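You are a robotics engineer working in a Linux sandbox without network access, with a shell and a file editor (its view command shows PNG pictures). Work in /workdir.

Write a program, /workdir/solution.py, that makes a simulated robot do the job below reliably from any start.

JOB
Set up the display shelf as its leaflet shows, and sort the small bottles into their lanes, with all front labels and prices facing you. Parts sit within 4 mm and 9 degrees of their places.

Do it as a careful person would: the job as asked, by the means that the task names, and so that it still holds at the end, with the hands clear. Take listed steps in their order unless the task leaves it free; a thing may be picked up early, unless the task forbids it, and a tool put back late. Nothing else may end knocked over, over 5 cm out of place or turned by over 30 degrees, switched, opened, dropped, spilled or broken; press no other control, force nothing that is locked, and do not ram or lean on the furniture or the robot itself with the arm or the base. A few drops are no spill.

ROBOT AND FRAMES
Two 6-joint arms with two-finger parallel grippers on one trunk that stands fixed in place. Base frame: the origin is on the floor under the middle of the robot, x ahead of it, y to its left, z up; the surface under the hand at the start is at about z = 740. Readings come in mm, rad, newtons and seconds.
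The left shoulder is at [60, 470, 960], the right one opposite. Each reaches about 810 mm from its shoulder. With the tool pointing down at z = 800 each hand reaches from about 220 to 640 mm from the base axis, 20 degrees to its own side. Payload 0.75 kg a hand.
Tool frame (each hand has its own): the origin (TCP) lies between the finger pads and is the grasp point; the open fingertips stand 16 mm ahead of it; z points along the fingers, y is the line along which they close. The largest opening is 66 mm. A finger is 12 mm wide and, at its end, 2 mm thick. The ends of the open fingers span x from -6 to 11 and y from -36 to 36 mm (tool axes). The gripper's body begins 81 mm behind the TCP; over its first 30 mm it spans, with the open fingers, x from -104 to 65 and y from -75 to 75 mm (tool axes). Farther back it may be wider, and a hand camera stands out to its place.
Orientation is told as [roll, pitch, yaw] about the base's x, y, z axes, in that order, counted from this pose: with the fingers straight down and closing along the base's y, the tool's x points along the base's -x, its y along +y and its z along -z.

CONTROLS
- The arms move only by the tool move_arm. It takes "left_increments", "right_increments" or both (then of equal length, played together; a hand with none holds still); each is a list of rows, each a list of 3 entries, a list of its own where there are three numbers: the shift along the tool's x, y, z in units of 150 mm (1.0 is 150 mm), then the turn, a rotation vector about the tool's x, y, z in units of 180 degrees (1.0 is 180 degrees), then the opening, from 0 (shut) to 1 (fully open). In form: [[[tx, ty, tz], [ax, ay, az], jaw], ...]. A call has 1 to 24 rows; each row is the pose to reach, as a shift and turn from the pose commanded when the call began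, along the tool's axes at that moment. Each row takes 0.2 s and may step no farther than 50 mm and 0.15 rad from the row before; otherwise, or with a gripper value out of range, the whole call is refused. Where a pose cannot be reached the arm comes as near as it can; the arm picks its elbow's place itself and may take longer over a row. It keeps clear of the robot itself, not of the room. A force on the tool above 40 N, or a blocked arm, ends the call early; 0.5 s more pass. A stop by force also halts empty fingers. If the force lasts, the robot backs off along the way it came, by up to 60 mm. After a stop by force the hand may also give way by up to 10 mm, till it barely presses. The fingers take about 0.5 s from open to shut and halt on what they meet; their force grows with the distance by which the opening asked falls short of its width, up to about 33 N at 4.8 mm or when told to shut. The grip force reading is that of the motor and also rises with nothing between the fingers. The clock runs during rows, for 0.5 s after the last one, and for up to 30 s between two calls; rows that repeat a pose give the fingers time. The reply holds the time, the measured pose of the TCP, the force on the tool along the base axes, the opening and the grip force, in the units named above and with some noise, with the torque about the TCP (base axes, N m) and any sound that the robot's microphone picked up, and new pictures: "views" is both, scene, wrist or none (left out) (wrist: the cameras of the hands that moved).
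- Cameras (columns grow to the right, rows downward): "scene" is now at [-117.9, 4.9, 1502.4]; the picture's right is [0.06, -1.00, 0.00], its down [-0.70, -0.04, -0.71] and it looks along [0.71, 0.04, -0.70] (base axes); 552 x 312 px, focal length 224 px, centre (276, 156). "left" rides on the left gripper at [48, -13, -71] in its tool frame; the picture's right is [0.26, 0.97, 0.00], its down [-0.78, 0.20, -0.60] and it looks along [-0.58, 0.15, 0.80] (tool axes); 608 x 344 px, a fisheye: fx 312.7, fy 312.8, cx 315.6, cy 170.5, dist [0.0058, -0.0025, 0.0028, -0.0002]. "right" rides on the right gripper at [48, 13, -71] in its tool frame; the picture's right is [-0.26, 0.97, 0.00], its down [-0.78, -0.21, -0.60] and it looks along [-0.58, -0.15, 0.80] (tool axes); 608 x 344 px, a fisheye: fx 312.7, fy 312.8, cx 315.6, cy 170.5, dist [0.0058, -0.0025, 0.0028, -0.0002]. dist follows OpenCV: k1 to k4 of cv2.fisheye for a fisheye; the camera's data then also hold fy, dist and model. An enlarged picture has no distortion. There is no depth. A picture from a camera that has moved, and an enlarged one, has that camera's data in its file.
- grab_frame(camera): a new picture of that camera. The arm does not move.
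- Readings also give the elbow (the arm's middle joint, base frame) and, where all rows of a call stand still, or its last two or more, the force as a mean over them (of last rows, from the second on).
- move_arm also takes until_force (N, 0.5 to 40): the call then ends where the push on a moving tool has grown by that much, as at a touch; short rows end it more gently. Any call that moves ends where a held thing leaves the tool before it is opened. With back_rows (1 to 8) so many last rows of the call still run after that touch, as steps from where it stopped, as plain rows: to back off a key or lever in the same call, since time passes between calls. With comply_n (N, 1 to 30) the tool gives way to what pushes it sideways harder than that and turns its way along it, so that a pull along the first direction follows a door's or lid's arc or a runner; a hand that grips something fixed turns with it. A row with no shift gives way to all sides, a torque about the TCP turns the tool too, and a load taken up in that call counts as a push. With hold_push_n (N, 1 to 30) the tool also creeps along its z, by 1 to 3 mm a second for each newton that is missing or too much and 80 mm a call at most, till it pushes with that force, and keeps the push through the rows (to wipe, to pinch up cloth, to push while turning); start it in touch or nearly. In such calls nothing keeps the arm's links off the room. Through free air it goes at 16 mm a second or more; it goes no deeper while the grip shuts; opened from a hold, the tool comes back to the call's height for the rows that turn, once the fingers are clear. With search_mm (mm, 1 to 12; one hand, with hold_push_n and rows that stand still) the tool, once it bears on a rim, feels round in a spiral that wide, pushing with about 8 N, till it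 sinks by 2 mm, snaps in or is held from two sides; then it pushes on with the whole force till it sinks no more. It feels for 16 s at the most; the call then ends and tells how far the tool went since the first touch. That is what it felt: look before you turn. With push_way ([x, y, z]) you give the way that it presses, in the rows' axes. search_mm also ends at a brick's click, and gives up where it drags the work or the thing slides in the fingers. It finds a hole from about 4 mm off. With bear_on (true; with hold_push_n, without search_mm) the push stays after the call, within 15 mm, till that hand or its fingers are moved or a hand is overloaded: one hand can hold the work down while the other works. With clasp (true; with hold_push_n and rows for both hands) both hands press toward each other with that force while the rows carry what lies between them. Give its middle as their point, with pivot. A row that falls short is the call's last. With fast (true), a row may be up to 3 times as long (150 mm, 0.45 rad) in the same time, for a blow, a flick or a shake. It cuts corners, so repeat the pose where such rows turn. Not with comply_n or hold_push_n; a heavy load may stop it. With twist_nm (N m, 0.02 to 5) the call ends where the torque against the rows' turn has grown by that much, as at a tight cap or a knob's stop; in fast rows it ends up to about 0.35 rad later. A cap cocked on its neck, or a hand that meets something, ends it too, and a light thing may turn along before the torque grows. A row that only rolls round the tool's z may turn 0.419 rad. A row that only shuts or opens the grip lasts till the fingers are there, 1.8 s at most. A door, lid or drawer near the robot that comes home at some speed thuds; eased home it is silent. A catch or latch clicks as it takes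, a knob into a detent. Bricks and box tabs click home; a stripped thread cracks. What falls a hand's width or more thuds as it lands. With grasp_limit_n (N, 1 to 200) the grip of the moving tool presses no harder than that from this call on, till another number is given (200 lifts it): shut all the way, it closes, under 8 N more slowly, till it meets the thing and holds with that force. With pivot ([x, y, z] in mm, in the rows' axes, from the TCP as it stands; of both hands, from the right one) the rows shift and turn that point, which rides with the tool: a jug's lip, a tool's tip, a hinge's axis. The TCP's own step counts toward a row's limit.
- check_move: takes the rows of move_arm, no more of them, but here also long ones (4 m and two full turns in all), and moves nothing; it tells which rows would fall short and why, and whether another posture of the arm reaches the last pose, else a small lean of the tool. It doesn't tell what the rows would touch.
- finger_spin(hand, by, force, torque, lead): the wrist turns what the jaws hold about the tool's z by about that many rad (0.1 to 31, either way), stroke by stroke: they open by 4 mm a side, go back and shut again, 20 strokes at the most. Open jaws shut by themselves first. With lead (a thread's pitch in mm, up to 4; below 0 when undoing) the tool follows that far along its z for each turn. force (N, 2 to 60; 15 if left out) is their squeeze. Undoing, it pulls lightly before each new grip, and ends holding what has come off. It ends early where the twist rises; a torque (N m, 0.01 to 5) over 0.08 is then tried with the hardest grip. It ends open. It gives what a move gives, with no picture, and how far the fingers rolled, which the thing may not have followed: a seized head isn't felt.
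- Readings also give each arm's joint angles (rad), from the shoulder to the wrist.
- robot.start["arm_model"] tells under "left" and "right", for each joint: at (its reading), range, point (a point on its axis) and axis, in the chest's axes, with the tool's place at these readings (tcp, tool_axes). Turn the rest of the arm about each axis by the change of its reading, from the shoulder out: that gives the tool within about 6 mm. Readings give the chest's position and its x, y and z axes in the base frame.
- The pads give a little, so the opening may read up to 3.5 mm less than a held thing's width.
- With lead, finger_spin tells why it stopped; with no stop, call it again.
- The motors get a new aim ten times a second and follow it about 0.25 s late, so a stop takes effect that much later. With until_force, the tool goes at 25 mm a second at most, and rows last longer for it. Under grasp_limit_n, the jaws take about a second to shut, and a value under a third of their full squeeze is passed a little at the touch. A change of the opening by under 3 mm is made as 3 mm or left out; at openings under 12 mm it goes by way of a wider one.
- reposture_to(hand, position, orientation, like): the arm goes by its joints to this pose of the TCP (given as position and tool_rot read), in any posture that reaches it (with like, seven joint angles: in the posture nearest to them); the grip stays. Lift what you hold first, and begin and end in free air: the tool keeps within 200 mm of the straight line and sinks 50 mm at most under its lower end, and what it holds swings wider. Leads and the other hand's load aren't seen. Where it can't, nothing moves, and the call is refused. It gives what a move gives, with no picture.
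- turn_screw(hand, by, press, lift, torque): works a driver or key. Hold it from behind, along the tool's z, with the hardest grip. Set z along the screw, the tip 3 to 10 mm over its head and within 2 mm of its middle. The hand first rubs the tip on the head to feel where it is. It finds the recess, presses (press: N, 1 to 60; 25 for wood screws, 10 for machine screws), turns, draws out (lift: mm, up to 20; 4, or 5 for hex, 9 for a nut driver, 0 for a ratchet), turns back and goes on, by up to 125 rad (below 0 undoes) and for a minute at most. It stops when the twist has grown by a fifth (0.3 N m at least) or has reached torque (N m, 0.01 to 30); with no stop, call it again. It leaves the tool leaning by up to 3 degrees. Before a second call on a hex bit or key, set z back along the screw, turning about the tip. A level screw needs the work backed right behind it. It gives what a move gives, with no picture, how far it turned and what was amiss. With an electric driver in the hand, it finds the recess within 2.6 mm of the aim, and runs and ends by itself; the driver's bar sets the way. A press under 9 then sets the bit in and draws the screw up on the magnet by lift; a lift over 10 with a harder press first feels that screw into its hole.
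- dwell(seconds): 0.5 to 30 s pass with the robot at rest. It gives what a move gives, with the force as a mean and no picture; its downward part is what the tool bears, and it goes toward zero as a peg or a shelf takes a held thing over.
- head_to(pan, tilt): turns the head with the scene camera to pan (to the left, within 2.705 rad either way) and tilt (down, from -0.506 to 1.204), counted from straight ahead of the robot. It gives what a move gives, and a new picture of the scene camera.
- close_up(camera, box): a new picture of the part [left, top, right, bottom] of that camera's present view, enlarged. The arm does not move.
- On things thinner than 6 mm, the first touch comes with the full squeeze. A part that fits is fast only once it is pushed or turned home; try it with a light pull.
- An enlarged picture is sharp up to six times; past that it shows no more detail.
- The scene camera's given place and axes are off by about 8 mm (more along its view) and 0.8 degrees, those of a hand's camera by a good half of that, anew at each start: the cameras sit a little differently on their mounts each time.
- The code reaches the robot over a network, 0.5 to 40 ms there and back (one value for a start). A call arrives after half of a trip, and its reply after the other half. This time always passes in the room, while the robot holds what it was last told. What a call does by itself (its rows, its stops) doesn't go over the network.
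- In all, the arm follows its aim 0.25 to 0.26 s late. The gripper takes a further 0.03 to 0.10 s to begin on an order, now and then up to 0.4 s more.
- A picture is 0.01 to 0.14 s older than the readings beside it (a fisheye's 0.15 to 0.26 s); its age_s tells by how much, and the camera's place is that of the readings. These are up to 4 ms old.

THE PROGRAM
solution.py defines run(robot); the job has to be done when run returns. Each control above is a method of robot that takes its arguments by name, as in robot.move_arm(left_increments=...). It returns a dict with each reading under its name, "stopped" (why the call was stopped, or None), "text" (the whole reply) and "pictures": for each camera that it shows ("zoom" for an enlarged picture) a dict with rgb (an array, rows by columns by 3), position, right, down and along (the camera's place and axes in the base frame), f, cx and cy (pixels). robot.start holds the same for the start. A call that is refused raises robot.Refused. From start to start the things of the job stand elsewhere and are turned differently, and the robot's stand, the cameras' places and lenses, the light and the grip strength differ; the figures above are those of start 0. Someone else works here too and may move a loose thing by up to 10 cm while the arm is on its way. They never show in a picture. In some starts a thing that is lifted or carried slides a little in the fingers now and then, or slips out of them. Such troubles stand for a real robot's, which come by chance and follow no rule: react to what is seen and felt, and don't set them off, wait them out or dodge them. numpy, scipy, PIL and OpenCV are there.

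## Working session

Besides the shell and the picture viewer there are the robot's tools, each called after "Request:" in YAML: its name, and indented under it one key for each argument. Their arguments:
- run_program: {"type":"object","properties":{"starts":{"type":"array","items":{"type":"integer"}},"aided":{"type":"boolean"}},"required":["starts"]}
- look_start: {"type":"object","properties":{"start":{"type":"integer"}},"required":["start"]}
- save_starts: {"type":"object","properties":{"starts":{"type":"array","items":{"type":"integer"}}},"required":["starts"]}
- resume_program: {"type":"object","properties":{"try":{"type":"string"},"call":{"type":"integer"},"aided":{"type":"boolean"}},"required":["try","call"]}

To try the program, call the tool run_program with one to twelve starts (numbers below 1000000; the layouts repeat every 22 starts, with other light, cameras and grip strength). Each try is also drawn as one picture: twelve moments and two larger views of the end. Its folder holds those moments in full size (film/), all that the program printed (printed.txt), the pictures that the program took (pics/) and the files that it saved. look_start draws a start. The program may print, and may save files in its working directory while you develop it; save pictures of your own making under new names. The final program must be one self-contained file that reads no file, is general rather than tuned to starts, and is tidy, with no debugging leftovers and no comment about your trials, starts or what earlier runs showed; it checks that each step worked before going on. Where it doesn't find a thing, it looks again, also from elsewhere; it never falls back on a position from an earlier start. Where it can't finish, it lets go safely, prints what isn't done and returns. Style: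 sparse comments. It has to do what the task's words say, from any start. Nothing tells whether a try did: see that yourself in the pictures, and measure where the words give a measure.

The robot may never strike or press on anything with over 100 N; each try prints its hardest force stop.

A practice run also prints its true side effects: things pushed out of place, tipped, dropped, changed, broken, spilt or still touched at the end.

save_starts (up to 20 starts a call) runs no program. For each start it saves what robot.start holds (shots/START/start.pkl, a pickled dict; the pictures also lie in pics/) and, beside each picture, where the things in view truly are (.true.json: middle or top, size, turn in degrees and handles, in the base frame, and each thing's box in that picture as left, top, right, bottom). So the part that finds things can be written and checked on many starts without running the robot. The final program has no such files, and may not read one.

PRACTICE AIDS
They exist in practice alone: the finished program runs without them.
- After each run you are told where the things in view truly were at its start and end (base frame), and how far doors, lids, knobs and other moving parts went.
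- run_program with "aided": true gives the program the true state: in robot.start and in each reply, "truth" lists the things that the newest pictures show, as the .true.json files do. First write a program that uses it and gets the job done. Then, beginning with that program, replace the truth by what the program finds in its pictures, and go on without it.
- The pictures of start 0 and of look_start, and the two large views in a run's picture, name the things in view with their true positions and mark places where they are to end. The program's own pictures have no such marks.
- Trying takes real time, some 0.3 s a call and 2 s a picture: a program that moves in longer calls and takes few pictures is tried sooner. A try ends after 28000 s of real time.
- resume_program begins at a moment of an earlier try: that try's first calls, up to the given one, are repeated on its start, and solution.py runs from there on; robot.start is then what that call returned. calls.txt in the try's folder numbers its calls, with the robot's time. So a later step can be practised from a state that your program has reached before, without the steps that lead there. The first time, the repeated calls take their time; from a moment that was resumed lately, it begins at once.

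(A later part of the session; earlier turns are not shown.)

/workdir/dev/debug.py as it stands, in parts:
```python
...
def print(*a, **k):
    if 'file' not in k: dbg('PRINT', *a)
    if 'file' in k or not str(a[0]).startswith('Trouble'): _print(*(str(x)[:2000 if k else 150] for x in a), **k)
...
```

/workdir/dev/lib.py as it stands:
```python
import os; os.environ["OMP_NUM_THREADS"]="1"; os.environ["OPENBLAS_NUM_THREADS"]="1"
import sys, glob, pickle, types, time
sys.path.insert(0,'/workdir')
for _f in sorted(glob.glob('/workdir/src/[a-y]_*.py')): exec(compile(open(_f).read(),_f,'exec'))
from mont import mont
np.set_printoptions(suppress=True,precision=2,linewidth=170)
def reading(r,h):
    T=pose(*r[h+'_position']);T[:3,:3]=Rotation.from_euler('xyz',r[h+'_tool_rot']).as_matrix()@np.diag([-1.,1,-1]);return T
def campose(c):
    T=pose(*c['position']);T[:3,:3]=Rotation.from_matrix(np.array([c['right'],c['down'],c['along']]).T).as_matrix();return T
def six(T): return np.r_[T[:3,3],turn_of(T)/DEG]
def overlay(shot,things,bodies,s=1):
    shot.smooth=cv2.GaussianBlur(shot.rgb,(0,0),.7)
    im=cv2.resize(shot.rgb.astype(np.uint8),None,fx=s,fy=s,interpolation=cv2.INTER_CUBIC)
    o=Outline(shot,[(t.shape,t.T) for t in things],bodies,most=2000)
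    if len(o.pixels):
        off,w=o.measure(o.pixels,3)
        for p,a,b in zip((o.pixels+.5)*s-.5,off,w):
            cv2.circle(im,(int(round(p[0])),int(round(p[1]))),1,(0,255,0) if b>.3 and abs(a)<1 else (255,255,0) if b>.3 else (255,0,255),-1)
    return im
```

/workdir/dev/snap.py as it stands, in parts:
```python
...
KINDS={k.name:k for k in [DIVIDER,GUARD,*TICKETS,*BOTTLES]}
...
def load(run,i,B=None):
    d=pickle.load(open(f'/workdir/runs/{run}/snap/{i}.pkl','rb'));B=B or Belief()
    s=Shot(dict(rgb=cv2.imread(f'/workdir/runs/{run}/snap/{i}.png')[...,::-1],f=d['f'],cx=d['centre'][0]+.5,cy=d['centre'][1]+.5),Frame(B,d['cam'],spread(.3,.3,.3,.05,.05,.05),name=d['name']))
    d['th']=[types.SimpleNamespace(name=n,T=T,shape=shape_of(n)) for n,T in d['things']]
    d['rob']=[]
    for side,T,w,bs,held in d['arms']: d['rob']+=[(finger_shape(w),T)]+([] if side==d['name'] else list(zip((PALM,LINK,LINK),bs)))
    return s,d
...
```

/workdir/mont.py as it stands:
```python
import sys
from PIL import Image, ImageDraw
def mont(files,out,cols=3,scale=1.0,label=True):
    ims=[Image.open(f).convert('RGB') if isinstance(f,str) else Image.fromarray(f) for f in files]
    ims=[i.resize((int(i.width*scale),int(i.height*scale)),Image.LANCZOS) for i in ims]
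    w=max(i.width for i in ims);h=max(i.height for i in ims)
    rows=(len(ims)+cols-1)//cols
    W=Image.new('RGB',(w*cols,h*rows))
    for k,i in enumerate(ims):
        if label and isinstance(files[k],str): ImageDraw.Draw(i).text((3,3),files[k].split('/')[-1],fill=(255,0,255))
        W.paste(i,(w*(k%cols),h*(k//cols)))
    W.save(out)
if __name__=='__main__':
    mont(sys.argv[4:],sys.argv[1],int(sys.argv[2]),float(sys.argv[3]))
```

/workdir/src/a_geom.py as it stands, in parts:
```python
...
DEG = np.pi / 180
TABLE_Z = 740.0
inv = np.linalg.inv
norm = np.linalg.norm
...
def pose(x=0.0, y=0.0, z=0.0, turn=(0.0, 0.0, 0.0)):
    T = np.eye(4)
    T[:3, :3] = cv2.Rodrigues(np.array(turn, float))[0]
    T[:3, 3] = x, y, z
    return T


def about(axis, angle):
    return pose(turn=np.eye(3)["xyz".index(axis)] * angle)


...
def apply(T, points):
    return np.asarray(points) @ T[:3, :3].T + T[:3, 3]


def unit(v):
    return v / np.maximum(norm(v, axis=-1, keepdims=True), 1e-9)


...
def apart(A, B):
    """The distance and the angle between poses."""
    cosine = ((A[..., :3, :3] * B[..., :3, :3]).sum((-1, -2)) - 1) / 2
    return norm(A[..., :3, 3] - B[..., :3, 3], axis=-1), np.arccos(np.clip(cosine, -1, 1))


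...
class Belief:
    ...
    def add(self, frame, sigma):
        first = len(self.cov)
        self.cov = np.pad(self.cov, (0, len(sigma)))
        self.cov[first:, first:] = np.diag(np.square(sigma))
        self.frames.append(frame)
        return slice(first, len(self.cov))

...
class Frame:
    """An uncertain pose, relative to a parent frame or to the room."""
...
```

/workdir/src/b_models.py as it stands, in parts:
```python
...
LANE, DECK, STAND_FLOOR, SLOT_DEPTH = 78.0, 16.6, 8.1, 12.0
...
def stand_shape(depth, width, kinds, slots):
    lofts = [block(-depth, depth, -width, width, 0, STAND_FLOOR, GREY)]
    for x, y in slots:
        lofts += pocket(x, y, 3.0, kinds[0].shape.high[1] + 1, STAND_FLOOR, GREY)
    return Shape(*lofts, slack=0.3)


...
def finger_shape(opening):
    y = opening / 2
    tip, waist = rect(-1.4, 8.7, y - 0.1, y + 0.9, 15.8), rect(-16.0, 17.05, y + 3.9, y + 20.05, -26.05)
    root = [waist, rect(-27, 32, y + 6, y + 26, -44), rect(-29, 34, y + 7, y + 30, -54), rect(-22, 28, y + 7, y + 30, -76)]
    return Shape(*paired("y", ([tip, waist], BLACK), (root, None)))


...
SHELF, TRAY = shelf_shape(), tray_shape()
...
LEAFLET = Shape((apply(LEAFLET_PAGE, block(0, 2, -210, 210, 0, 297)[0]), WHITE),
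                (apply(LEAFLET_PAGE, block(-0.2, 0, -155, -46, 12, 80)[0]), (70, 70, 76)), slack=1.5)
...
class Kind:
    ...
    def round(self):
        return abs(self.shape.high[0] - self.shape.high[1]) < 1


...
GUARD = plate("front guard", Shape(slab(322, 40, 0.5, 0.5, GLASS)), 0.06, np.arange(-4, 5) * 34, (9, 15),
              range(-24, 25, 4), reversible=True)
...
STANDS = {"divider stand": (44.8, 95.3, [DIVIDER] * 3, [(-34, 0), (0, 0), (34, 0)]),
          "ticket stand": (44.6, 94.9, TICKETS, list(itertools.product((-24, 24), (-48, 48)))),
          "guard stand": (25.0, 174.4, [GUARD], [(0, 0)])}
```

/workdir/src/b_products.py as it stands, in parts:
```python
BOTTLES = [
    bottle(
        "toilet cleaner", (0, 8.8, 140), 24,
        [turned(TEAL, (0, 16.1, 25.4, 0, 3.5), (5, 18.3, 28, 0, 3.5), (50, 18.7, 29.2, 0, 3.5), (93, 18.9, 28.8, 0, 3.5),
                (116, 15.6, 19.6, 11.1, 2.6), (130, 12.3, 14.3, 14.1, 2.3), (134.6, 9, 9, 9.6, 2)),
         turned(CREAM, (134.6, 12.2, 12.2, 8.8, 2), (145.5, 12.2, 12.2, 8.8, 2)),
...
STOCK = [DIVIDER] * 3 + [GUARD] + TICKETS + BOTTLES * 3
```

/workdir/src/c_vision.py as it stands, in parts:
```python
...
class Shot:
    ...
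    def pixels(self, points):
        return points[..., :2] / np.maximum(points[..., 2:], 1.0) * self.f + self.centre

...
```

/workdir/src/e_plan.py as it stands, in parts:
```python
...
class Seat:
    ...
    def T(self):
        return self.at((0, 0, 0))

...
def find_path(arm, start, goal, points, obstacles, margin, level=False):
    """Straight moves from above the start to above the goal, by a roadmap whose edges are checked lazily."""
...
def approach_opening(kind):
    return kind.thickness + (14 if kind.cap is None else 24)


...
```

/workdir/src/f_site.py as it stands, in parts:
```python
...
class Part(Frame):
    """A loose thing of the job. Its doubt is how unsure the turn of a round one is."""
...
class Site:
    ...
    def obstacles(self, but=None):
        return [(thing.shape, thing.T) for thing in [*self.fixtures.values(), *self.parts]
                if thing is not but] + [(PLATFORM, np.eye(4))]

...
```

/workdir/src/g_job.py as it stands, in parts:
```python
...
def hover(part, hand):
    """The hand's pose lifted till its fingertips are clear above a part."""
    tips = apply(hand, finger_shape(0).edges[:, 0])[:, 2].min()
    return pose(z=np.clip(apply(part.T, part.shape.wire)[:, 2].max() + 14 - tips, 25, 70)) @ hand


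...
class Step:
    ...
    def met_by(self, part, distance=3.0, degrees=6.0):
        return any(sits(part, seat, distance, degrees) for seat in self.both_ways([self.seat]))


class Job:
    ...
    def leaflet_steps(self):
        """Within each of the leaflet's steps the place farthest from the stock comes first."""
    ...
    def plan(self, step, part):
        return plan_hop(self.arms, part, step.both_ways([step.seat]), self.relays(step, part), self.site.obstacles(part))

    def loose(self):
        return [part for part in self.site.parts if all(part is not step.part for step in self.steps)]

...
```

```bash
cd /workdir; cat > seg.sh <<'E'
#!/bin/bash
# seg.sh RUN from to [grep -v pattern]
awk -v a=$2 -v b=$3 '{n=substr($1,2)+0} n>=a&&n<=b' /workdir/runs/$1/log.txt | grep -vE "${4:-zzz}" | sed -E 's/^\[([0-9]+) [0-9]+\]/\1/; s/ +/ /g; s/\[ /[/g; s/\. / /g; s/\.? ?\]/]/g; s/ wall.*//; s/ [0-9.]+s$//; s/-0([] ])/0\1/g; s/([[ -])0\./\1./g; s/ cleaner//; s/est-true/e/' | cut -c1-${5:-150}
E
chmod +x seg.sh; ./seg.sh 014_start3 423 449 "things"; cd dev; rm -f ../m*.png
```

```text
423 fit scene bleach ticket .61 [.1 .6 0 0 .7 .1] e [-4.2 -5 .6] yaw 0 tilt 1/0
423 fit right bleach ticket .76 [.3 -.1 -.3 0 -.4 -.1] e [-4 -5.1 .5] yaw 0 tilt 0/0
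423 fit scene bleach ticket .68 [.1 .8 .1 .1 .6 .1] e [-4.2 -4.7 .7] yaw 0 tilt 1/0
423 fit right bleach ticket .77 [.1 .9 -1.7 1.1 .5 0] e [-4 -4.3 -.8] yaw 0 tilt 2/0
423 fit right bleach ticket .76 [.2 .8 -1.3 0 .9 .1] e [-4 -4.7 -.6] yaw 0 tilt 1/0
423 fit scene bleach ticket .66 [.2 .1 .3 .3 0 0] e [-4 -4.7 -.5] yaw 0 tilt 1/0
423 fit scene bleach ticket .8 [0 2.1 .3 1.8 .2 .3] e [-4.5 -4.1 .9] yaw 0 tilt 2/0
423 fit right bleach ticket .76 [.1 0 -2.2 .2 1 -.1] e [-4 -4.1 -1.2] yaw 0 tilt 2/0
423 fit right bleach ticket .83 [.5 5.5 -5.9 0 1.6 0] e [-3.5 0 -5.3] yaw 0 tilt 2/0
423 fit scene bleach ticket .68 [-2 -2.3 3.1 -.5 2.9 -.4] e [-4.7 -2 -2.5] yaw 0 tilt 4/0
423 DONE bleach ticket [.4 .4 -.1 0 .3 0] e [-4 -5.1 .5] yaw 0 tilt 0/0
423 plan floor ticket 7.2
423 PICK right floor ticket [370 -302 748 0 0 -15] tool z [-.04, -.17, -.98] x [.26, .95, -.17] at [0 -2 43] room .46
424 go right [378 -76 849] err [-.4 -.3 .2] [0 0 0] w 17.8 
425 go right [369 -174 849] err [1.6 .1 1.2] [.1 0 .1] w 17.8 
426 go right [369 -305 840] err [.6 1.7 2.2] [.2 -.6 .1] w 17.8 
427 go right [369 -305 825] err [-.3 -1.3 -.8] [-.2 .1 -.2] w 17.8 
429 fit scene floor ticket .96 [.3 .1 0 0 0 0] e [-3.6 -5.4 .1] yaw 0 tilt 0/0
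429 fit right floor ticket .61 [-.1 -.2 -.2 0 .2 -.1] e [-3.6 -5.5 0] yaw 0 tilt 0/0
430 go right [370 -305 791] err [.2 -.5 -.6] [0 -.1 -.2] w 17.8 
431 grip right 0 2.9 33.4 shift [-.1 0 .2 0 -.1 0]
432 go right [370 -305 820] err [2 .7 .2] [.1 .1 -.1] w 2.9 F[.1, .4, -6.2]
434 fit scene floor ticket .98 [.5 0 1.2 0 -.2 -.2] e [-4.3 -5.9 1.3] yaw 0 tilt 0/0
434 fit right floor ticket .15 FAIL e [-4.3 -5.9 1.3] yaw 0 tilt 0/0
434 fit scene floor ticket .98 [-.1 .2 2 .2 .1 -.2] e [-4.7 -5.6 2.2] yaw 0 tilt 0/0
434 fit right floor ticket .14 FAIL e [-4.7 -5.6 2.2] yaw 0 tilt 0/0
434 fit right floor ticket .53 [1.7 2 -8.6 1 -.8 0] e [-2.9 -4.6 -8.4] yaw 1 tilt 1/0
434 fit scene floor ticket .5 [-.4 -.6 -1.6 1.1 -.2 0] e [-3.5 -5.3 -10.2] yaw 1 tilt 2/0
434 fit scene floor ticket .98 [-.2 .2 2.1 .1 .1 -.2] e [-4.8 -5.6 2.3] yaw 0 tilt 0/0
434 fit right floor ticket .23 FAIL e [-4.8 -5.6 2.3] yaw 0 tilt 0/0
434 fit right floor ticket .19 FAIL e [-4.7 -5.8 .2] yaw 1 tilt 0/0
434 fit scene floor ticket .98 [-.2 .2 2.1 .1 .1 -.2] e [-4.8 -5.6 2.3] yaw 0 tilt 0/0
434 plan floor ticket 6.5
434 CARRY right floor ticket [379 -158 757 0 0 0]
435 go right [378 -160 887] err [.7 1.9 -1.2] [-.2 .3 0] w 2.9 
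437 fit scene floor ticket .97 [-.3 -.3 -.4 -.1 0 0] e [-3.9 -6 1] yaw 0 tilt 0/1
437 fit right floor ticket .67 [-.3 0 .2 .1 .7 0] e [-3.8 -6 1.2] yaw 0 tilt 1/1
437 put
438 go right [378 -160 812] err [.1 -1.2 -.1] [0 .2 -.2] w 2.9 
440 fit scene floor ticket None FAIL e [-4.5 -5.8 1.3] yaw 0 tilt 0/0
440 fit right floor ticket .62 [0 .2 -.1 .1 0 0] e [-4.4 -5.7 1.2] yaw 0 tilt 0/0
440 fit scene floor ticket None FAIL e [-4.5 -5.8 1.3] yaw 0 tilt 0/0
440 fit right floor ticket .6 [0 .1 -.3 .2 0 0] e [-4.5 -5.8 1] yaw 0 tilt 0/0
440 fit right floor ticket .6 [0 .1 -.3 .2 0 0] e [-4.5 -5.8 1] yaw 0 tilt 0/0
440 fit scene floor ticket None FAIL e [-4.5 -5.8 1] yaw 0 tilt 0/0
440 fit scene floor ticket None FAIL e [-4.5 -5.8 1.3] yaw 0 tilt 0/0
440 fit right floor ticket .17 FAIL e [-4.5 -5.8 1.3] yaw 0 tilt 0/0
440 fit right floor ticket .17 FAIL e [-4.5 -5.8 1.3] yaw 0 tilt 0/0
440 fit scene floor ticket None FAIL e [-4.5 -5.8 1.3] yaw 0 tilt 0/0
441 go right [378 -160 813] err [-.7 0 -1.6] [0 0 0] w 2.9 
442 go right [378 -160 813] err [-.4 -.2 -1.2] [-.1 0 0] w 2.9 
443 go right [378 -160 795] err [.2 0 3.5] [.3 -.2 .1] w 2.9 F[-.2, 1.2, 9.6]
445 fit scene floor ticket None FAIL e [-4.4 -5.4 1.3] yaw 0 tilt 0/1
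445 fit right floor ticket .32 FAIL e [-4.4 -5.4 1.3] yaw 0 tilt 0/1
445 fit scene floor ticket None FAIL e [-4.4 -5.4 1.3] yaw 0 tilt 0/1
445 fit right floor ticket .37 FAIL e [-4.4 -5.4 1.3] yaw 0 tilt 0/1
445 fit right floor ticket .37 FAIL e [-4.4 -5.4 1.3] yaw 0 tilt 0/1
445 fit scene floor ticket None FAIL e [-4.4 -5.4 1.3] yaw 0 tilt 0/1
445 fit scene floor ticket None FAIL e [-4.4 -5.4 1.3] yaw 0 tilt 0/1
445 fit right floor ticket .49 [.5 -.9 -28.9 -2.4 0 -.1]
445 fit right floor ticket .49 [.5 -.9 -28.9 -2.4 0 -.1]
445 fit scene floor ticket None FAIL
445 PRINT Trouble: the floor ticket is not seen in the fingers.
446 grip right 0 2.9 32.5 shift [0 .1 0 0 0 0]
446 plan floor ticket 6.0
446 CARRY right floor ticket [379 -158 757 0 0 0]
447 go right [378 -160 858] err [1 -.5 -.7] [-.1 .2 .2] w 2.9 
449 fit scene floor ticket None FAIL e [-4.1 -5.8 1.5] yaw 0 tilt 0/0
449 fit right floor ticket .32 FAIL e [-4.1 -5.8 1.5] yaw 0 tilt 0/0
449 fit scene floor ticket None FAIL e [-4.1 -5.8 1.5] yaw 0 tilt 0/0
449 fit right floor ticket .56 [-.2 -4.2 -9.4 -1.8 .6 .1] e [-4.1 -9.2 -7.9] yaw 0 tilt 2/0
449 fit right floor ticket .56 [-.2 -4.2 -9.4 -1.8 .6 .1] e [-4.1 -9.2 -7.9] yaw 0 tilt 2/0
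449 fit scene floor ticket None FAIL e [-4.1 -9.2 -7.9] yaw 0 tilt 2/0
449 fit scene floor ticket None FAIL e [-4.1 -5.8 1.5] yaw 0 tilt 0/0
449 fit right floor ticket .17 FAIL e [-4.1 -5.8 1.5] yaw 0 tilt 0/0
449 fit right floor ticket .17 FAIL e [-4.1 -5.8 1.5] yaw 0 tilt 0/0
449 fit scene floor ticket None FAIL e [-4.1 -5.8 1.5] yaw 0 tilt 0/0
449 SLID [-.2 -4.2 -9.4 -1.8 .6 .1]
449 plan floor ticket 4.8
449 CARRY right floor ticket [379 -158 757 0 0 0]
```

```bash
cd /workdir/dev; cat > snap2.py <<'E'
# snap2.py scale half cols run:id ... ; crops round the held (or named) part, overlay only that part
from snap import *
sc,half,cols=float(sys.argv[1]),int(sys.argv[2]),int(sys.argv[3]);ims=[];run=None
for a in sys.argv[4:]:
    if ':' in a: run,a=a.split(':')
    raw=a[-1]=='r'; s,d=load(run,int(a.rstrip('r')))
    held=[h for *_,h in d['arms'] if h is not None]
    if held: t=d['th'][held[0]]
    else:
        H=min((T for _,T,*_ in d['arms']),key=lambda T:T[2,3]); t=min((t for t in d['th'] if t.name in KINDS),key=lambda t:norm(t.T[:2,3]-H[:2,3]))
    im=cv2.resize(s.rgb.astype(np.uint8),None,fx=sc,fy=sc,interpolation=cv2.INTER_CUBIC) if raw else overlay(s,[t],[(t.shape,t.T) for t in d['th']]+d['rob'],sc)
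    c=(s.pixels(apply(inv(s.camera.T)@t.T,t.shape.corners.mean(0)))*sc).astype(int).clip(0,np.array(im.shape[1::-1]))
    ims.append(np.pad(im,((half,half),(half,half),(0,0)))[c[1]:c[1]+2*half,c[0]:c[0]+2*half])
mont(ims,'/workdir/m.png',cols)
E
python3 snap2.py 2 180 5 014_start3:434 437 440 445 449 444 335 334 014_start1:287 286
```

```text
(no output)
```

View /workdir/m.png

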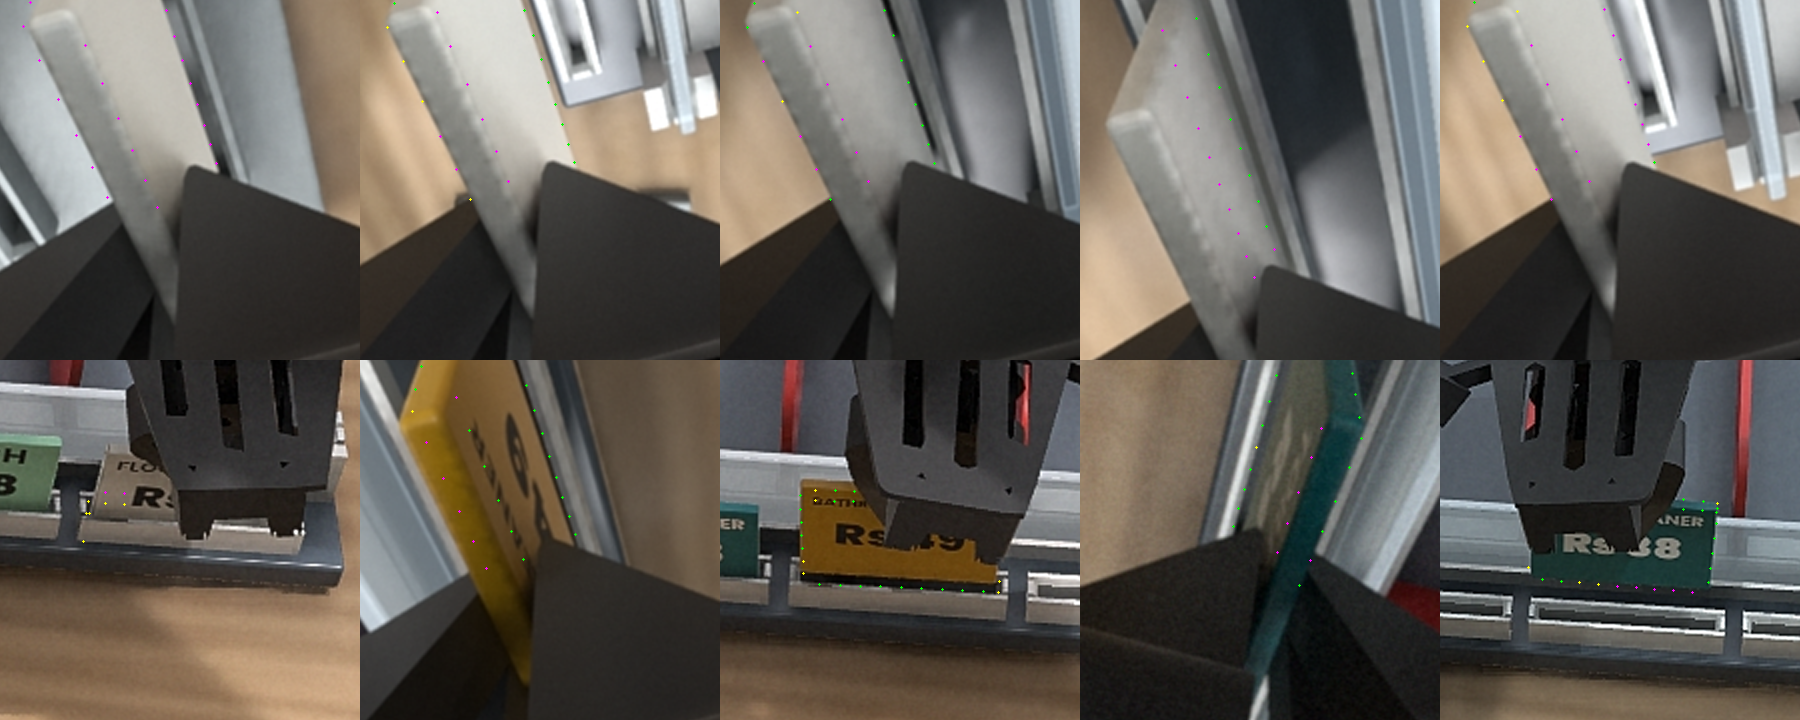

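```bash
cd /workdir; ./seg.sh 014_start5 121 122 "go "; ./seg.sh 014_start5 73 76 "go |things"; ./seg.sh 014_start1 203 218 "things" | cut -c1-120;  cd dev; rm -f ../m*.png; python3 snap2.py 1 200 4 014_start5:121r 122r 73 74 014_start1:209 210 
```

```text
122 fit left 4 things .79 [.1 -.2 0 0 -.1 0]
122 fit scene divider .66 [.3 -.1 0 0 -.1 0] e [-1.7 9.5 .6] yaw 0 tilt 0/0
122 fit left divider .54 [-.4 0 -.3 .1 .6 .1] e [-1.8 9.4 .4] yaw 0 tilt 0/0
122 fit scene divider .68 [0 2.1 0 0 0 .5] e [-1.9 11.6 .6] yaw 0 tilt 0/0
122 fit left divider .44 FAIL e [-1.9 11.6 .6] yaw 0 tilt 0/0
122 fit left divider .5 [-3 -2.2 -.1 0 -.4 .2] e [-4.9 7.2 .6] yaw 0 tilt 1/0
122 fit scene divider .5 [-.3 1.9 -.1 0 -.2 -.1] e [-5 9 .5] yaw 0 tilt 1/0
122 fit scene divider .86 [33.4 -.4 0 -.1 0 .1] e [-2.5 9.9 .8] yaw 0 tilt 0/0
122 fit left divider .74 [.8 .4 -.6 .1 .1 -.1] e [-1.8 10.2 .5] yaw 0 tilt 0/0
122 fit left divider .53 [-3.1 -4.2 -.1 0 -.3 .2] e [-4.9 5.2 .5] yaw 0 tilt 1/0
122 fit scene divider .51 [.1 3.9 -.2 .1 -.6 0] e [-4.9 9 .4] yaw 0 tilt 1/0
122 plan divider 6.2
122 plan divider 6.1
122 PICK left divider [294 352 748 0 -1 3] tool z [.0, .17, -.98] x [-.05, .98, .17] at [0 -5 37] room .30
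74 fit scene divider .54 [-1.6 -4.7 -7 -4 -.4 -.5] e [-4 10.1 5.6] yaw 0 tilt 4/1
74 fit left divider .05 FAIL e [-4 10.1 5.6] yaw 0 tilt 4/1
74 fit scene divider .75 [.2 -2.5 -12.5 -.8 -.8 -.3] e [-2.4 10.8 .1] yaw 0 tilt 2/1
74 fit left divider .67 [1.9 .9 -1.2 .5 -1.8 .3] e [-1.2 11.4 -1.1] yaw 1 tilt 4/1
74 fit left divider .73 [2.2 -5.5 -13.4 -3.5 -2.4 .6] e [-1.1 9.1 -.9] yaw 1 tilt 5/1
74 fit scene divider .32 FAIL e [-1.1 9.1 -.9] yaw 1 tilt 5/1
74 fit scene divider .73 [.6 -2.1 -13.3 -.8 -.7 -.4] e [-2 11.2 -.8] yaw 0 tilt 2/1
74 fit left divider .67 [1.6 .5 -.6 .6 -1.9 .4] e [-1.3 11.5 -1.4] yaw 1 tilt 4/1
74 fit left divider .16 FAIL e [-2.6 12.8 12.5] yaw 1 tilt 1/1
74 fit scene divider .73 [.6 -2.1 -13.3 -.8 -.7 -.4] e [-2 11.2 -.8] yaw 0 tilt 2/1
74 SLID [2.2 -1.7 -13.6 -.3 -2.6 0]
74 plan divider 5.3
74 CARRY left divider [494 48 757 0 0 -90]
203 go left [412 175 820] err [.4 -.1 0] [0 -.1 0] w 3.0 
205 fit scene front guard .76 [0 .1 -.2 .1 0 0] e [4.5 1.8 .4] yaw 0 tilt 0/1
205 fit left front guard .41 FAIL e [4.5 1.8 .4] yaw 0 tilt 0/1
205 fit scene front guard .76 [0 .1 -.4 .1 0 0] e [4.5 1.8 .3] yaw 0 tilt 0/1
205 fit left front guard .46 [-.2 0 .3 0 -.1 0] e [4.3 1.9 .6] yaw 0 tilt 0/1
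205 fit left front guard .64 [.6 .5 6 1.1 0 .3] e [5.1 1.9 6.6] yaw 1 tilt 1/1
205 fit scene front guard .74 [-1 -.3 -5.1 -.7 -.4 -.1] e [4.2 1.9 1.7] yaw 0 tilt 1/1
205 fit scene front guard .76 [.3 .1 -.7 .2 .1 .2] e [4.8 1.7 0] yaw 0 tilt 0/1
205 fit left front guard .44 FAIL e [4.8 1.7 0] yaw 0 tilt 0/1
205 fit left front guard .61 [1.3 -1.5 11.9 -1.9 .2 .7] e [5.9 .9 12.5] yaw 1 tilt 2/1
205 fit scene front guard .74 [-1.6 2.2 -10.9 2.3 -.9 -.5] e [4.1 1.9 1.7] yaw 1 tilt 1/1
206 go left [413 175 818] err [-.6 .1 -1] [0 .1 -.1] w 3.0 
207 go left [413 175 818] err [-1.4 .2 0] [0 .2 -.4] w 3.0 
208 go left [413 175 818] err [.1 -.4 .8] [-.1 0 -.2] w 3.0 
209 go left [413 175 818] err [.9 -.7 1.1] [-.2 -.1 0] w 3.0 
210 go left [413 175 818] err [.2 .8 -.4] [.2 0 .3] w 3.0 
211 go left [413 175 818] err [-.1 -.1 -.1] [-.1 -.1 0] w 3.0 
212 go left [413 175 786] err [.6 -.3 8.2] [-.2 -.2 -.2] w 3.0 F[-8.1, 9.9, 19.3]
213 go left [413 175 782] err [.7 -.3 12] [-.5 -.3 -.4] w 3.0 F[-11.7, 13.5, 26.9]
214 TEXT stopped in row 7 (left hand): the force on the tool passed its limit at 42 N (the readings are from after the s
214 PRINT Trouble: the left arm stopped: stopped in row 7 (left hand): the force on the tool passed its limit at 42 N (t
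215 grip left 0 3.0 26.8 shift [0 .1 0 -.1 0 -.1]
215 plan front guard 5.3
215 CARRY left front guard [413 67 757 0 0 0]
216 go left [413 175 869] err [1.4 -3 7.4] [-.5 -.8 -.3] w 3.0 
218 fit scene front guard .97 [.6 -1.5 5.8 -3.5 0 .4] e [4.5 1.2 .6] yaw 0 tilt 5/5
218 fit left front guard .41 FAIL e [4.5 1.2 .6] yaw 0 tilt 5/5
218 fit scene front guard .97 [.2 -1.5 6.3 -3.9 -.1 .1] e [4.1 1.5 1] yaw -1 tilt 5/5
218 fit left front guard .49 [.2 0 -.4 .1 0 .1] e [4.4 1.4 .7] yaw 0 tilt 5/5
218 fit left front guard .65 [-.5 .7 -6.1 1 .1 -.2] e [3.6 1.6 -11.4] yaw -1 tilt 1/5
218 fit scene front guard .97 [1.7 -2 11 -4.5 .3 .7] e [5.2 1.2 -.6] yaw 0 tilt 5/5
218 fit scene front guard .98 [.5 -1.5 6 -3.8 -.1 .3] e [4.4 1.4 .7] yaw 0 tilt 5/5
218 fit left front guard .55 [.1 0 -.1 -.2 0 -.1] e [4.5 1.4 .6] yaw -1 tilt 5/5
218 fit left front guard .71 [-1.1 2.3 -8.7 1.7 .1 -.4] e [3.2 3 -14] yaw -1 tilt 1/5
218 fit scene front guard .95 [2.1 -3.4 13.7 -5.3 .6 .8] e [5 1.3 -.6] yaw 0 tilt 5/5
218 SLID [1 -1.5 4.5 -3.6 .4 .5]Traceback (most recent call last):
  File "/workdir/dev/snap2.py", line 6, in <module>
    raw=a[-1]=='r'; s,d=load(run,int(a.rstrip('r')))
                        ~~~~^^^^^^^^^^^^^^^^^^^^^^^^
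  File "/workdir/dev/snap.py", line 6, in load
    d=pickle.load(open(f'/workdir/runs/{run}/snap/{i}.pkl','rb'));B=B or Belief()
                  ~~~~^^^^^^^^^^^^^^^^^^^^^^^^^^^^^^^^^^^^^^^^^^
FileNotFoundError: [Errno 2] No such file or directory: '/workdir/runs/014_start1/snap/209.pkl'
```

```bash
cd /workdir; ./seg.sh 014_start5 581 964 "go |things|fit |grip|put|label" | cut -c1-120; ./seg.sh 014_start5 588 600 "things|fit"; rm -f m*.png; python3 dev/snap.py 014_start5 1 $(ls runs/014_start5/snap | grep -E '^9(6[5-9]|7[0-2]).png' | sed 's/.png//' | head -3)
```

```text
581 DONE floor ticket [.3 .2 0 0 .2 -.2] e [-1.1 9.4 .6] yaw 0 tilt 0/0
581 plan toilet 11.4
581 plan toilet 11.9
581 plan toilet None
581 PICK left toilet [526 498 744 0 0 -3] tool z [-.15, .31, -.94] x [-.42, .84, .34] at [3 4 145] room .40
593 plan toilet 10.7
593 CARRY left toilet [290 160 740 0 0 -90]
607 release [.3 .9 1.2 .3 .9 1.2] [.2 0 -.3]
612 DONE toilet [.6 .4 .3 0 0 -.9] e [-1.7 10.4 -.7] yaw 1 tilt 0/0
612 plan toilet 5.1
612 plan toilet 11.9
612 plan toilet None
612 PICK left toilet [290 159 740 0 0 -91] tool z [-.25, -.06, -.97] x [.94, .23, -.26] at [0 7 148] room .55
620 plan toilet 4.8
620 CARRY left toilet [541 243 757 0 0 0]
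646 release [-.3 .7 .5 -.3 .7 .5] [.1 0 0]
651 DONE toilet [-.2 .4 .3 0 .1 -.3] e [-3 10.6 -.1] yaw -2 tilt 0/0
651 plan toilet 12.5
651 plan toilet None
651 PICK right toilet [535 -295 744 0 0 170] tool z [.11, .23, -.97] x [-.41, -.87, -.26] at [0 7 148] room .46
663 plan toilet 12.2
663 CARRY right toilet [290 0 740 0 0 -150]
675 release [.3 -.2 .9 .3 -.2 .9] [.3 -.3 .1]
680 DONE toilet [-.5 -.4 .3 0 -.1 .7]
680 plan toilet 6.1
680 plan toilet None
680 PICK left toilet [290 1 740 0 0 -149] tool z [.0, -.34, -.94] x [.01, -.94, .34] at [-3 4 145] room .46
692 plan toilet 5.8
692 CARRY left toilet [493 243 757 0 0 0]
718 release [.5 .8 .2 .5 .8 .2] [.1 0 -.4]
723 DONE toilet [.9 -.2 0 0 0 -1.4]
723 plan toilet 7.3
723 PICK left toilet [603 486 744 0 0 -173] tool z [-.04, -.26, -.97] x [.13, .96, -.26] at [0 10 148] room .23
734 plan toilet 6.9
734 CARRY left toilet [445 243 757 0 0 0]
764 release [1.6 -.7 .6 1.6 -.7 .6] [.5 -.4 -.5]
769 DONE toilet [2.2 -2.1 .1 0 0 -2.2] e [-2.7 9.5 -.3] yaw -2 tilt 0/0
769 plan toilet 6.2
769 PICK left toilet [447 241 757 0 0 -2] tool z [.29, -.54, -.79] x [-.37, .7, -.62] at [-1 10 148] room .41
779 plan toilet 4.7
779 CARRY left toilet [445 243 757 0 0 0]
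824 release [-.8 -.1 -.2 -.8 -.1 -.2] [.1 .4 .5]
829 DONE toilet [.2 -.4 -.2 0 .1 -.2] e [-2.5 10.2 -.6] yaw -2 tilt 0/0
829 plan bathroom 11.3
829 plan bathroom 11.9
829 plan bathroom None
829 PICK right bathroom [527 -119 744 0 0 -172] tool z [.43, .18, -.88] x [-.82, -.34, -.47] at [0 0 166] room .41
840 plan bathroom 10.7
840 CARRY right bathroom [290 0 740 0 0 -90]
855 release [-.8 .8 -.3 -.8 .8 -.3] [0 -.4 -.5]
860 DONE bathroom [-.7 .8 0 0 -.1 -1.3] e [-.2 8.8 0] yaw -1 tilt 0/0
860 plan bathroom 5.4
860 plan bathroom None
860 plan bathroom None
860 PICK left bathroom [291 1 740 0 0 -91] tool z [-.1, -.33, -.94] x [-.26, -.9, .34] at [-6 1 163] room .44
872 plan bathroom 5.0
872 CARRY left bathroom [541 165 757 0 0 0]
902 release [1.3 -.5 -.4 1.3 -.5 -.4] [-.2 -.4 0]
907 DONE bathroom [1.6 0 -.2 0 0 .3] e [-2 11 .4] yaw 1 tilt 0/0
907 plan bathroom 9.3
907 plan bathroom None
907 PICK right bathroom [611 -291 744 0 0 8] tool z [.12, .93, -.34] x [-.04, -.34, -.94] at [-1 -5 164] room .35
920 plan bathroom 7.2
920 CARRY right bathroom [493 165 757 0 0 0]
959 release [1.5 1.4 1.3 1.5 1.4 1.3] [.3 -.3 -.2]
964 DONE bathroom [2.1 2.1 .1 0 0 .1]
964 plan bathroom None
964 PRINT Trouble: no bathroom can be brought in the front of lane 2.
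589 go left [529 501 889] err [-.4 -.3 -.7] [-.1 .2 -.1] w 47.9 
590 grip left 0 24.0 31.4 shift [0 .1 .9 0 .1 .1]
591 go left [529 501 918] err [-1.4 .2 -.7] [-.1 .4 -.4] w 24.0 F[3.5, -.7, -8.0]
593 plan toilet 10.7
593 CARRY left toilet [290 160 740 0 0 -90]
594 go left [371 458 965] err [-2 -.8 2] [0 -.4 .1] w 24.0 
597 go left [294 157 913] err [1.5 .3 -1.8] [.2 -.1 0] w 23.8 
599 put
600 go left [294 157 890] err [.6 -1.2 .8] [-.1 0 -.3] w 23.8 
```

View /workdir/m.png

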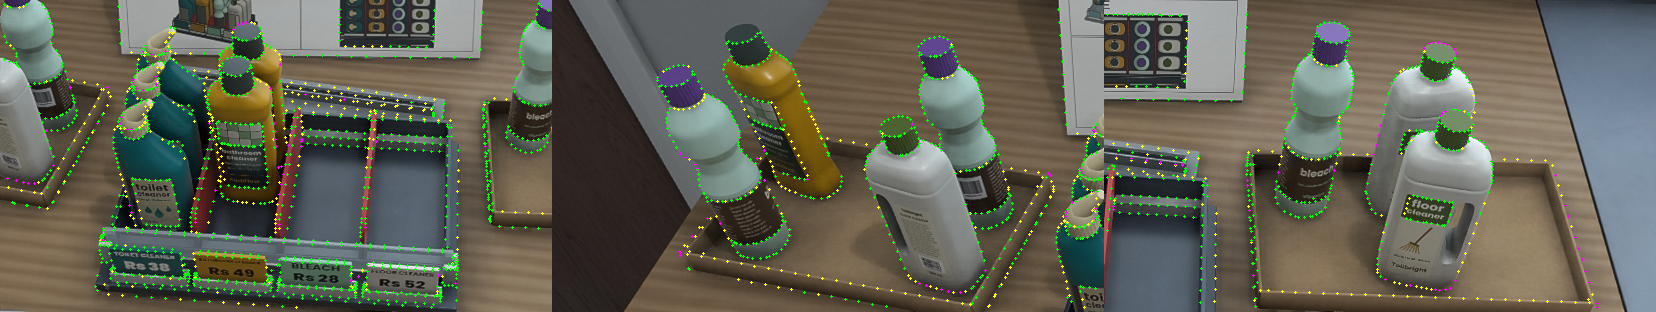

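```bash
cd /workdir/dev; grep -l "plan_hop" *.py; ls *.pkl *.json *.txt 2>/dev/null; cat t1[1-2].py | head -70
```

```text
exp1.py
arm.pkl
lab.pkl
loc1.pkl
loc3.pkl
loc8.pkl
o.txt
o1.txt
o2.txt
post.pkl
views.pkl
from snap import *
# collect views (run,id,camera pose) with trustworthy bottle poses
V=[]
ids=[59,83,112,137,164,191,238,261,284,309,335,358,408,436,460,486,513,546]
for i in ids:
    for j in (i,i+1,i+2):
        B=Belief(); s,d=load('010_start25',j,B)
        k=int(np.argmin([norm(t.T[:3,3]-(285,60,740)) for t in d['th']]))
        if j==i+1:
            s.camera.loosen(spread(4,4,4,1.2,1.2,1.2)); th=[Frame(B,t.T,np.zeros(6),shape=t.shape) for t in d['th'] if t.name=='shelf' or t.name in STANDS or t.name=='divider']
            print(round(fit(s,th,lambda:[(t.shape,t.T) for t in d['th']]+d['rob'],.5),2),end=' ')
        V.append(('010_start25',j,s.camera.T,[k],i))
for (run,side),v in pickle.load(open('post.pkl','rb')).items():
    for x in v[-10:]+(v[:-10:3] if side=='left' else []):
        s,d=load(run,x[0]); ks=[k for k,t in enumerate(d['th']) if t.name in [b.name for b in BOTTLES.values()]]
        V.append((run,x[0],x[3],ks[:6] if side=='left' else ks[6:7],0))
for run in ('011_start47','011_start12'):
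    for j,sl in ((20,slice(0,6)),(21,slice(6,8))):
        s,d=load(run,j); V.append((run,j,s.camera.T,ks[sl],0))
pickle.dump(V,open('views.pkl','wb'));print(len(V))
ims=[]
for run,j,T,ks,_ in V[54:]:
    s,d=load(run,j); s.camera.local=T
    for k in ks:
        t=d['th'][k]
        if 'bath' in t.name:
            c=apply(inv(T)@t.T,[(0,0,0),(0,0,170)]); p=s.pixels(c)
            if s.inside(p,-20).all() and norm(p[0]-p[1])>150:
                im=overlay(s,[t],[(t.shape,t.T) for t in d['th']]+d['rob'],1)
                a=np.degrees(np.arctan2((p[1]-p[0])[0],-(p[1]-p[0])[1])); M=cv2.getRotationMatrix2D(tuple(p.mean(0)),a,300/norm(p[0]-p[1])); M[:,2]+=(115,190)-p.mean(0)
                ims.append(cv2.warpAffine(im,M,(230,380)))
mont(ims[:24],'/workdir/m.png',8)
from snap import *
from calib import calibrate
import re
T={
'toilet':"""[turned(TEAL, (0, <16>, <26>, 0, P), (5, <18.5>, <28.5>, 0, P), (50, <19>, <29.5>, 0, P), (<94>, <19>, <28.6>, <0>, P), (116, <15.8>, <19.7>, <11>, 2.6), (130, <12.5>, <13.5>, <13>, 2.3), (H, 9, <9>, <11>, 2)),
 turned(CREAM, (H, R, R, Y, 2), (Z, R, R, Y, 2)),
 turned(CREAM, (Z, <11>, <10.4>, Y, 2), (153, <8>, <8.8>, <8>, 2), (<168>, <4>, <4.5>, <-9>, 2))]|P=3.3,Y=9.7,R=12.3,Z=145,H=135""",
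'floor':"""[turned(WHITE, (0, <14.5>, <26>, 0, P), (7, <20.3>, <31.3>, 0, P), (<128>, <20.4>, <32.5>, 0, P), (141, <18.2>, <27>, <1.6>, P), (148, <14.4>, <15.4>, <2.6>, 2), (Z, <9.8>, <9.8>, Y, 2)),
 turned(GREEN, (Z, R, R, Y, 2), (171, R, R, Y, 2))]|P=4.5,Z=152.2,R=11.9,Y=3.4"""}
V=pickle.load(open('views.pkl','rb'))
for n in sys.argv[1:]:
    src,ex=T[n].split('|'); par=eval('dict(%s)'%ex)
    def rep(m): k='a%d'%len(par); par[k]=float(m[1]); return k
    src=re.sub(r'<([-\d.]+)>',rep,src)
    build=lambda d,src=src:Shape(*eval(src,globals(),vars(d)),patches=BOTTLES[n].shape.patches)
    B=Belief();items=[];F={}
    for run,j,C,ks,g in V:
        s,d=load(run,j); ks=[k for k in ks if d['th'][k].name.startswith(n)]
        if not ks or not s.inside(s.pixels(apply(inv(C)@d['th'][ks[0]].T,[(0,0,0),(0,0,90),(0,0,170)]))).any(): continue
        s.camera=Frame(B,C,spread(.3,.3,.3,.05,.05,.05)); th=[]
        for k in ks:
            if (run,k,g) not in F: F[run,k,g]=Frame(B,d['th'][k].T,spread(.4,.4,.2,.02,.02,.4)); F[run,k,g].build=build
            d['th'][k]=F[run,k,g]; th.append(d['th'][k])
        s.rgb=s.rgb.astype(np.uint8); s.smooth=None
        items.append((s,th,lambda d=d:[(t.shape,t.T) for t in d['th']]+d['rob']))
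    calibrate(B,items,par,list(par),iters=7,sig=1.5,reach=(6,5,4,3,3,2,2),sigs=dict(P=.5))
    print(re.sub(r'\b(a\d+|[PYRZ])\b',lambda m:'%.1f'%par[m[1]],src))
```

```bash
cd /workdir/dev; cat > plansim.py <<'E'
from snap import *
import lib
class Fake:
    def __init__(s,start): s.start=start
    def head_to(s,**k): return dict(pictures={})
def frame2(a,b):
    d=unit((a-b)[:2]); return pose(*b[:2],0)@about('z',np.arctan2(-d[0],d[1]))
_d=pickle.load(open('/workdir/runs/014_start5/snap/581.pkl','rb'))
_R=[(n,T) for n,T in _d['things'] if n in [b.name for b in BOTTLES] and T[1,3]<0]
_a=min(_R,key=lambda e:norm(e[1][:2,3]-(527,-119)))[1];_b=min(_R,key=lambda e:norm(e[1][:2,3]-(530,-207)))[1]
_R=[(n,inv(frame2(_a[:3,3],_b[:3,3]))@T) for n,T in _R]
import json
def build(n,off=(0,0)):
    st=pickle.load(open(f'/workdir/shots/{n}/start.pkl','rb')); job=Job(Fake(st)); s=job.site; B=s.belief
    tr=json.load(open(glob.glob(f'/workdir/shots/{n}/pics/*scene*.true.json')[0])); tr=tr if isinstance(tr,list) else tr['things']
    P=[pose(*np.add(t['centre'][:2],off),TABLE_Z)@about('z',(t['yaw']+90)*DEG) for t in tr]; c=np.array([T[:3,3] for T in P]); Z=np.zeros(6)
    def fix(name,T,shape): s.fixtures[name]=Frame(B,T,Z,None,shape,name)
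    def part(k,T): s.parts.append(Part(B,k,T,Z)); s.parts[-1].doubt=.05
    def at(p,T): T=T.copy();T[:3,3]=p;return T
    for name,T in (('divider stand',P[1]),('guard stand',P[3]),('ticket stand',at(c[4:8].mean(0),P[4]))): fix(name,T,stand_shape(*STANDS[name]))
    for k,T in zip(STOCK[:8],P): part(k,pose(z=STAND_FLOOR)@T)
    for t,T in zip(tr[8:14],P[8:14]): part([b for b in BOTTLES if b.name in t['name']][0],pose(z=4)@T)
    F=frame2(c[14],c[15])
    for nm,T in _R: part(KINDS[nm],F@T)
    L=at(c[8:14].mean(0),frame2(c[8],c[10])); R=at(np.r_[np.mean([p.T[:2,3] for p in s.parts[-6:]],0),TABLE_Z],F)
    fix('tray 1',L,TRAY);fix('tray 2',R,TRAY)
    x=408+45*(n in (0,12,15,18))+off[0]; y=(L[1,3]+R[1,3])/2-15
    fix('shelf',pose(x,y,TABLE_Z),SHELF); fix('leaflet',pose(x+290,c[3,1],TABLE_Z),LEAFLET)
    s.order=[0,1,2,3]; s.bare=np.array(list(itertools.product(range(230,351,20),range(-300,301,20),[TABLE_Z])))
    job.steps=job.leaflet_steps(); return job
def length(path): return sum(apart(a,b)[0]+130*apart(a,b)[1] for a,b in zip(path,path[1:]))
def sim(n,upto=20,first=0,off=(0,0)):
    job=build(n,off); s=job.site; out=[]; t=time.process_time(); here={a:a.rest for a in s.arms}; tot=0
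    for i,step in enumerate(job.steps[:upto]):
        w=''
        for k in range(4*(i>=first)):
            parts=[p for p in job.loose() if p.kind is step.kind]
            hop=min(filter(None,(job.plan(step,p) for p in parts)),key=lambda h:h.cost,default=None)
            if not hop: w+='!!'; break
            a,p=hop.arm,hop.part
            for o in s.arms:
                if o is not a: here[o]=o.rest
            fs=finger_shape(approach_opening(p.kind)).wire
            for m in (18,10,5,0):
                path=m and find_path(a,here[a],hover(p,p.T@hop.grasp),fs,s.obstacles(),m)
                if path: break
            w+=a.side[0]+{18:'',10:"'",5:'"',0:'?'}[m]+'%d'%round(np.degrees(np.arccos(-hop.grasp[2,2]))/10)
            if p.kind is GUARD: w+='(%d,%d)'%(hop.grasp[1,3],np.degrees(np.arcsin(abs(hop.grasp[2,1]))))
            p.local=hop.seat.T; here[a]=hover(p,p.T@hop.grasp); tot+=1
            if step.met_by(p): step.part=p; break
        if not step.part: step.part=[p for p in job.loose() if p.kind is step.kind][0]; step.part.local=step.seat.T
        out.append(w)
    print(n,'y%d'%s.fixtures['shelf'].T[1,3],' '.join(out),'| %d %.0fs'%(tot,time.process_time()-t),flush=True)
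if __name__=='__main__':
    for n in sys.argv[1:]: sim(int(n))
E
python3 plansim.py 5 0
```

```text
5 y117 l1 l1 l0 l2(101,7) r1l1 l2 r2 r1 l2l1 r1l2 l1 r3l2 r6 !! l4 r5l3 !! r5 r4 l2 | 23 265s
0 y64 l3 l1 l1 !! r1l1 r3 r1 r1 l2 r1l4 l3l4 r3l3 r6 !! l2l5 r5l4 !! r5 r4 l1r3 | 24 174s
```

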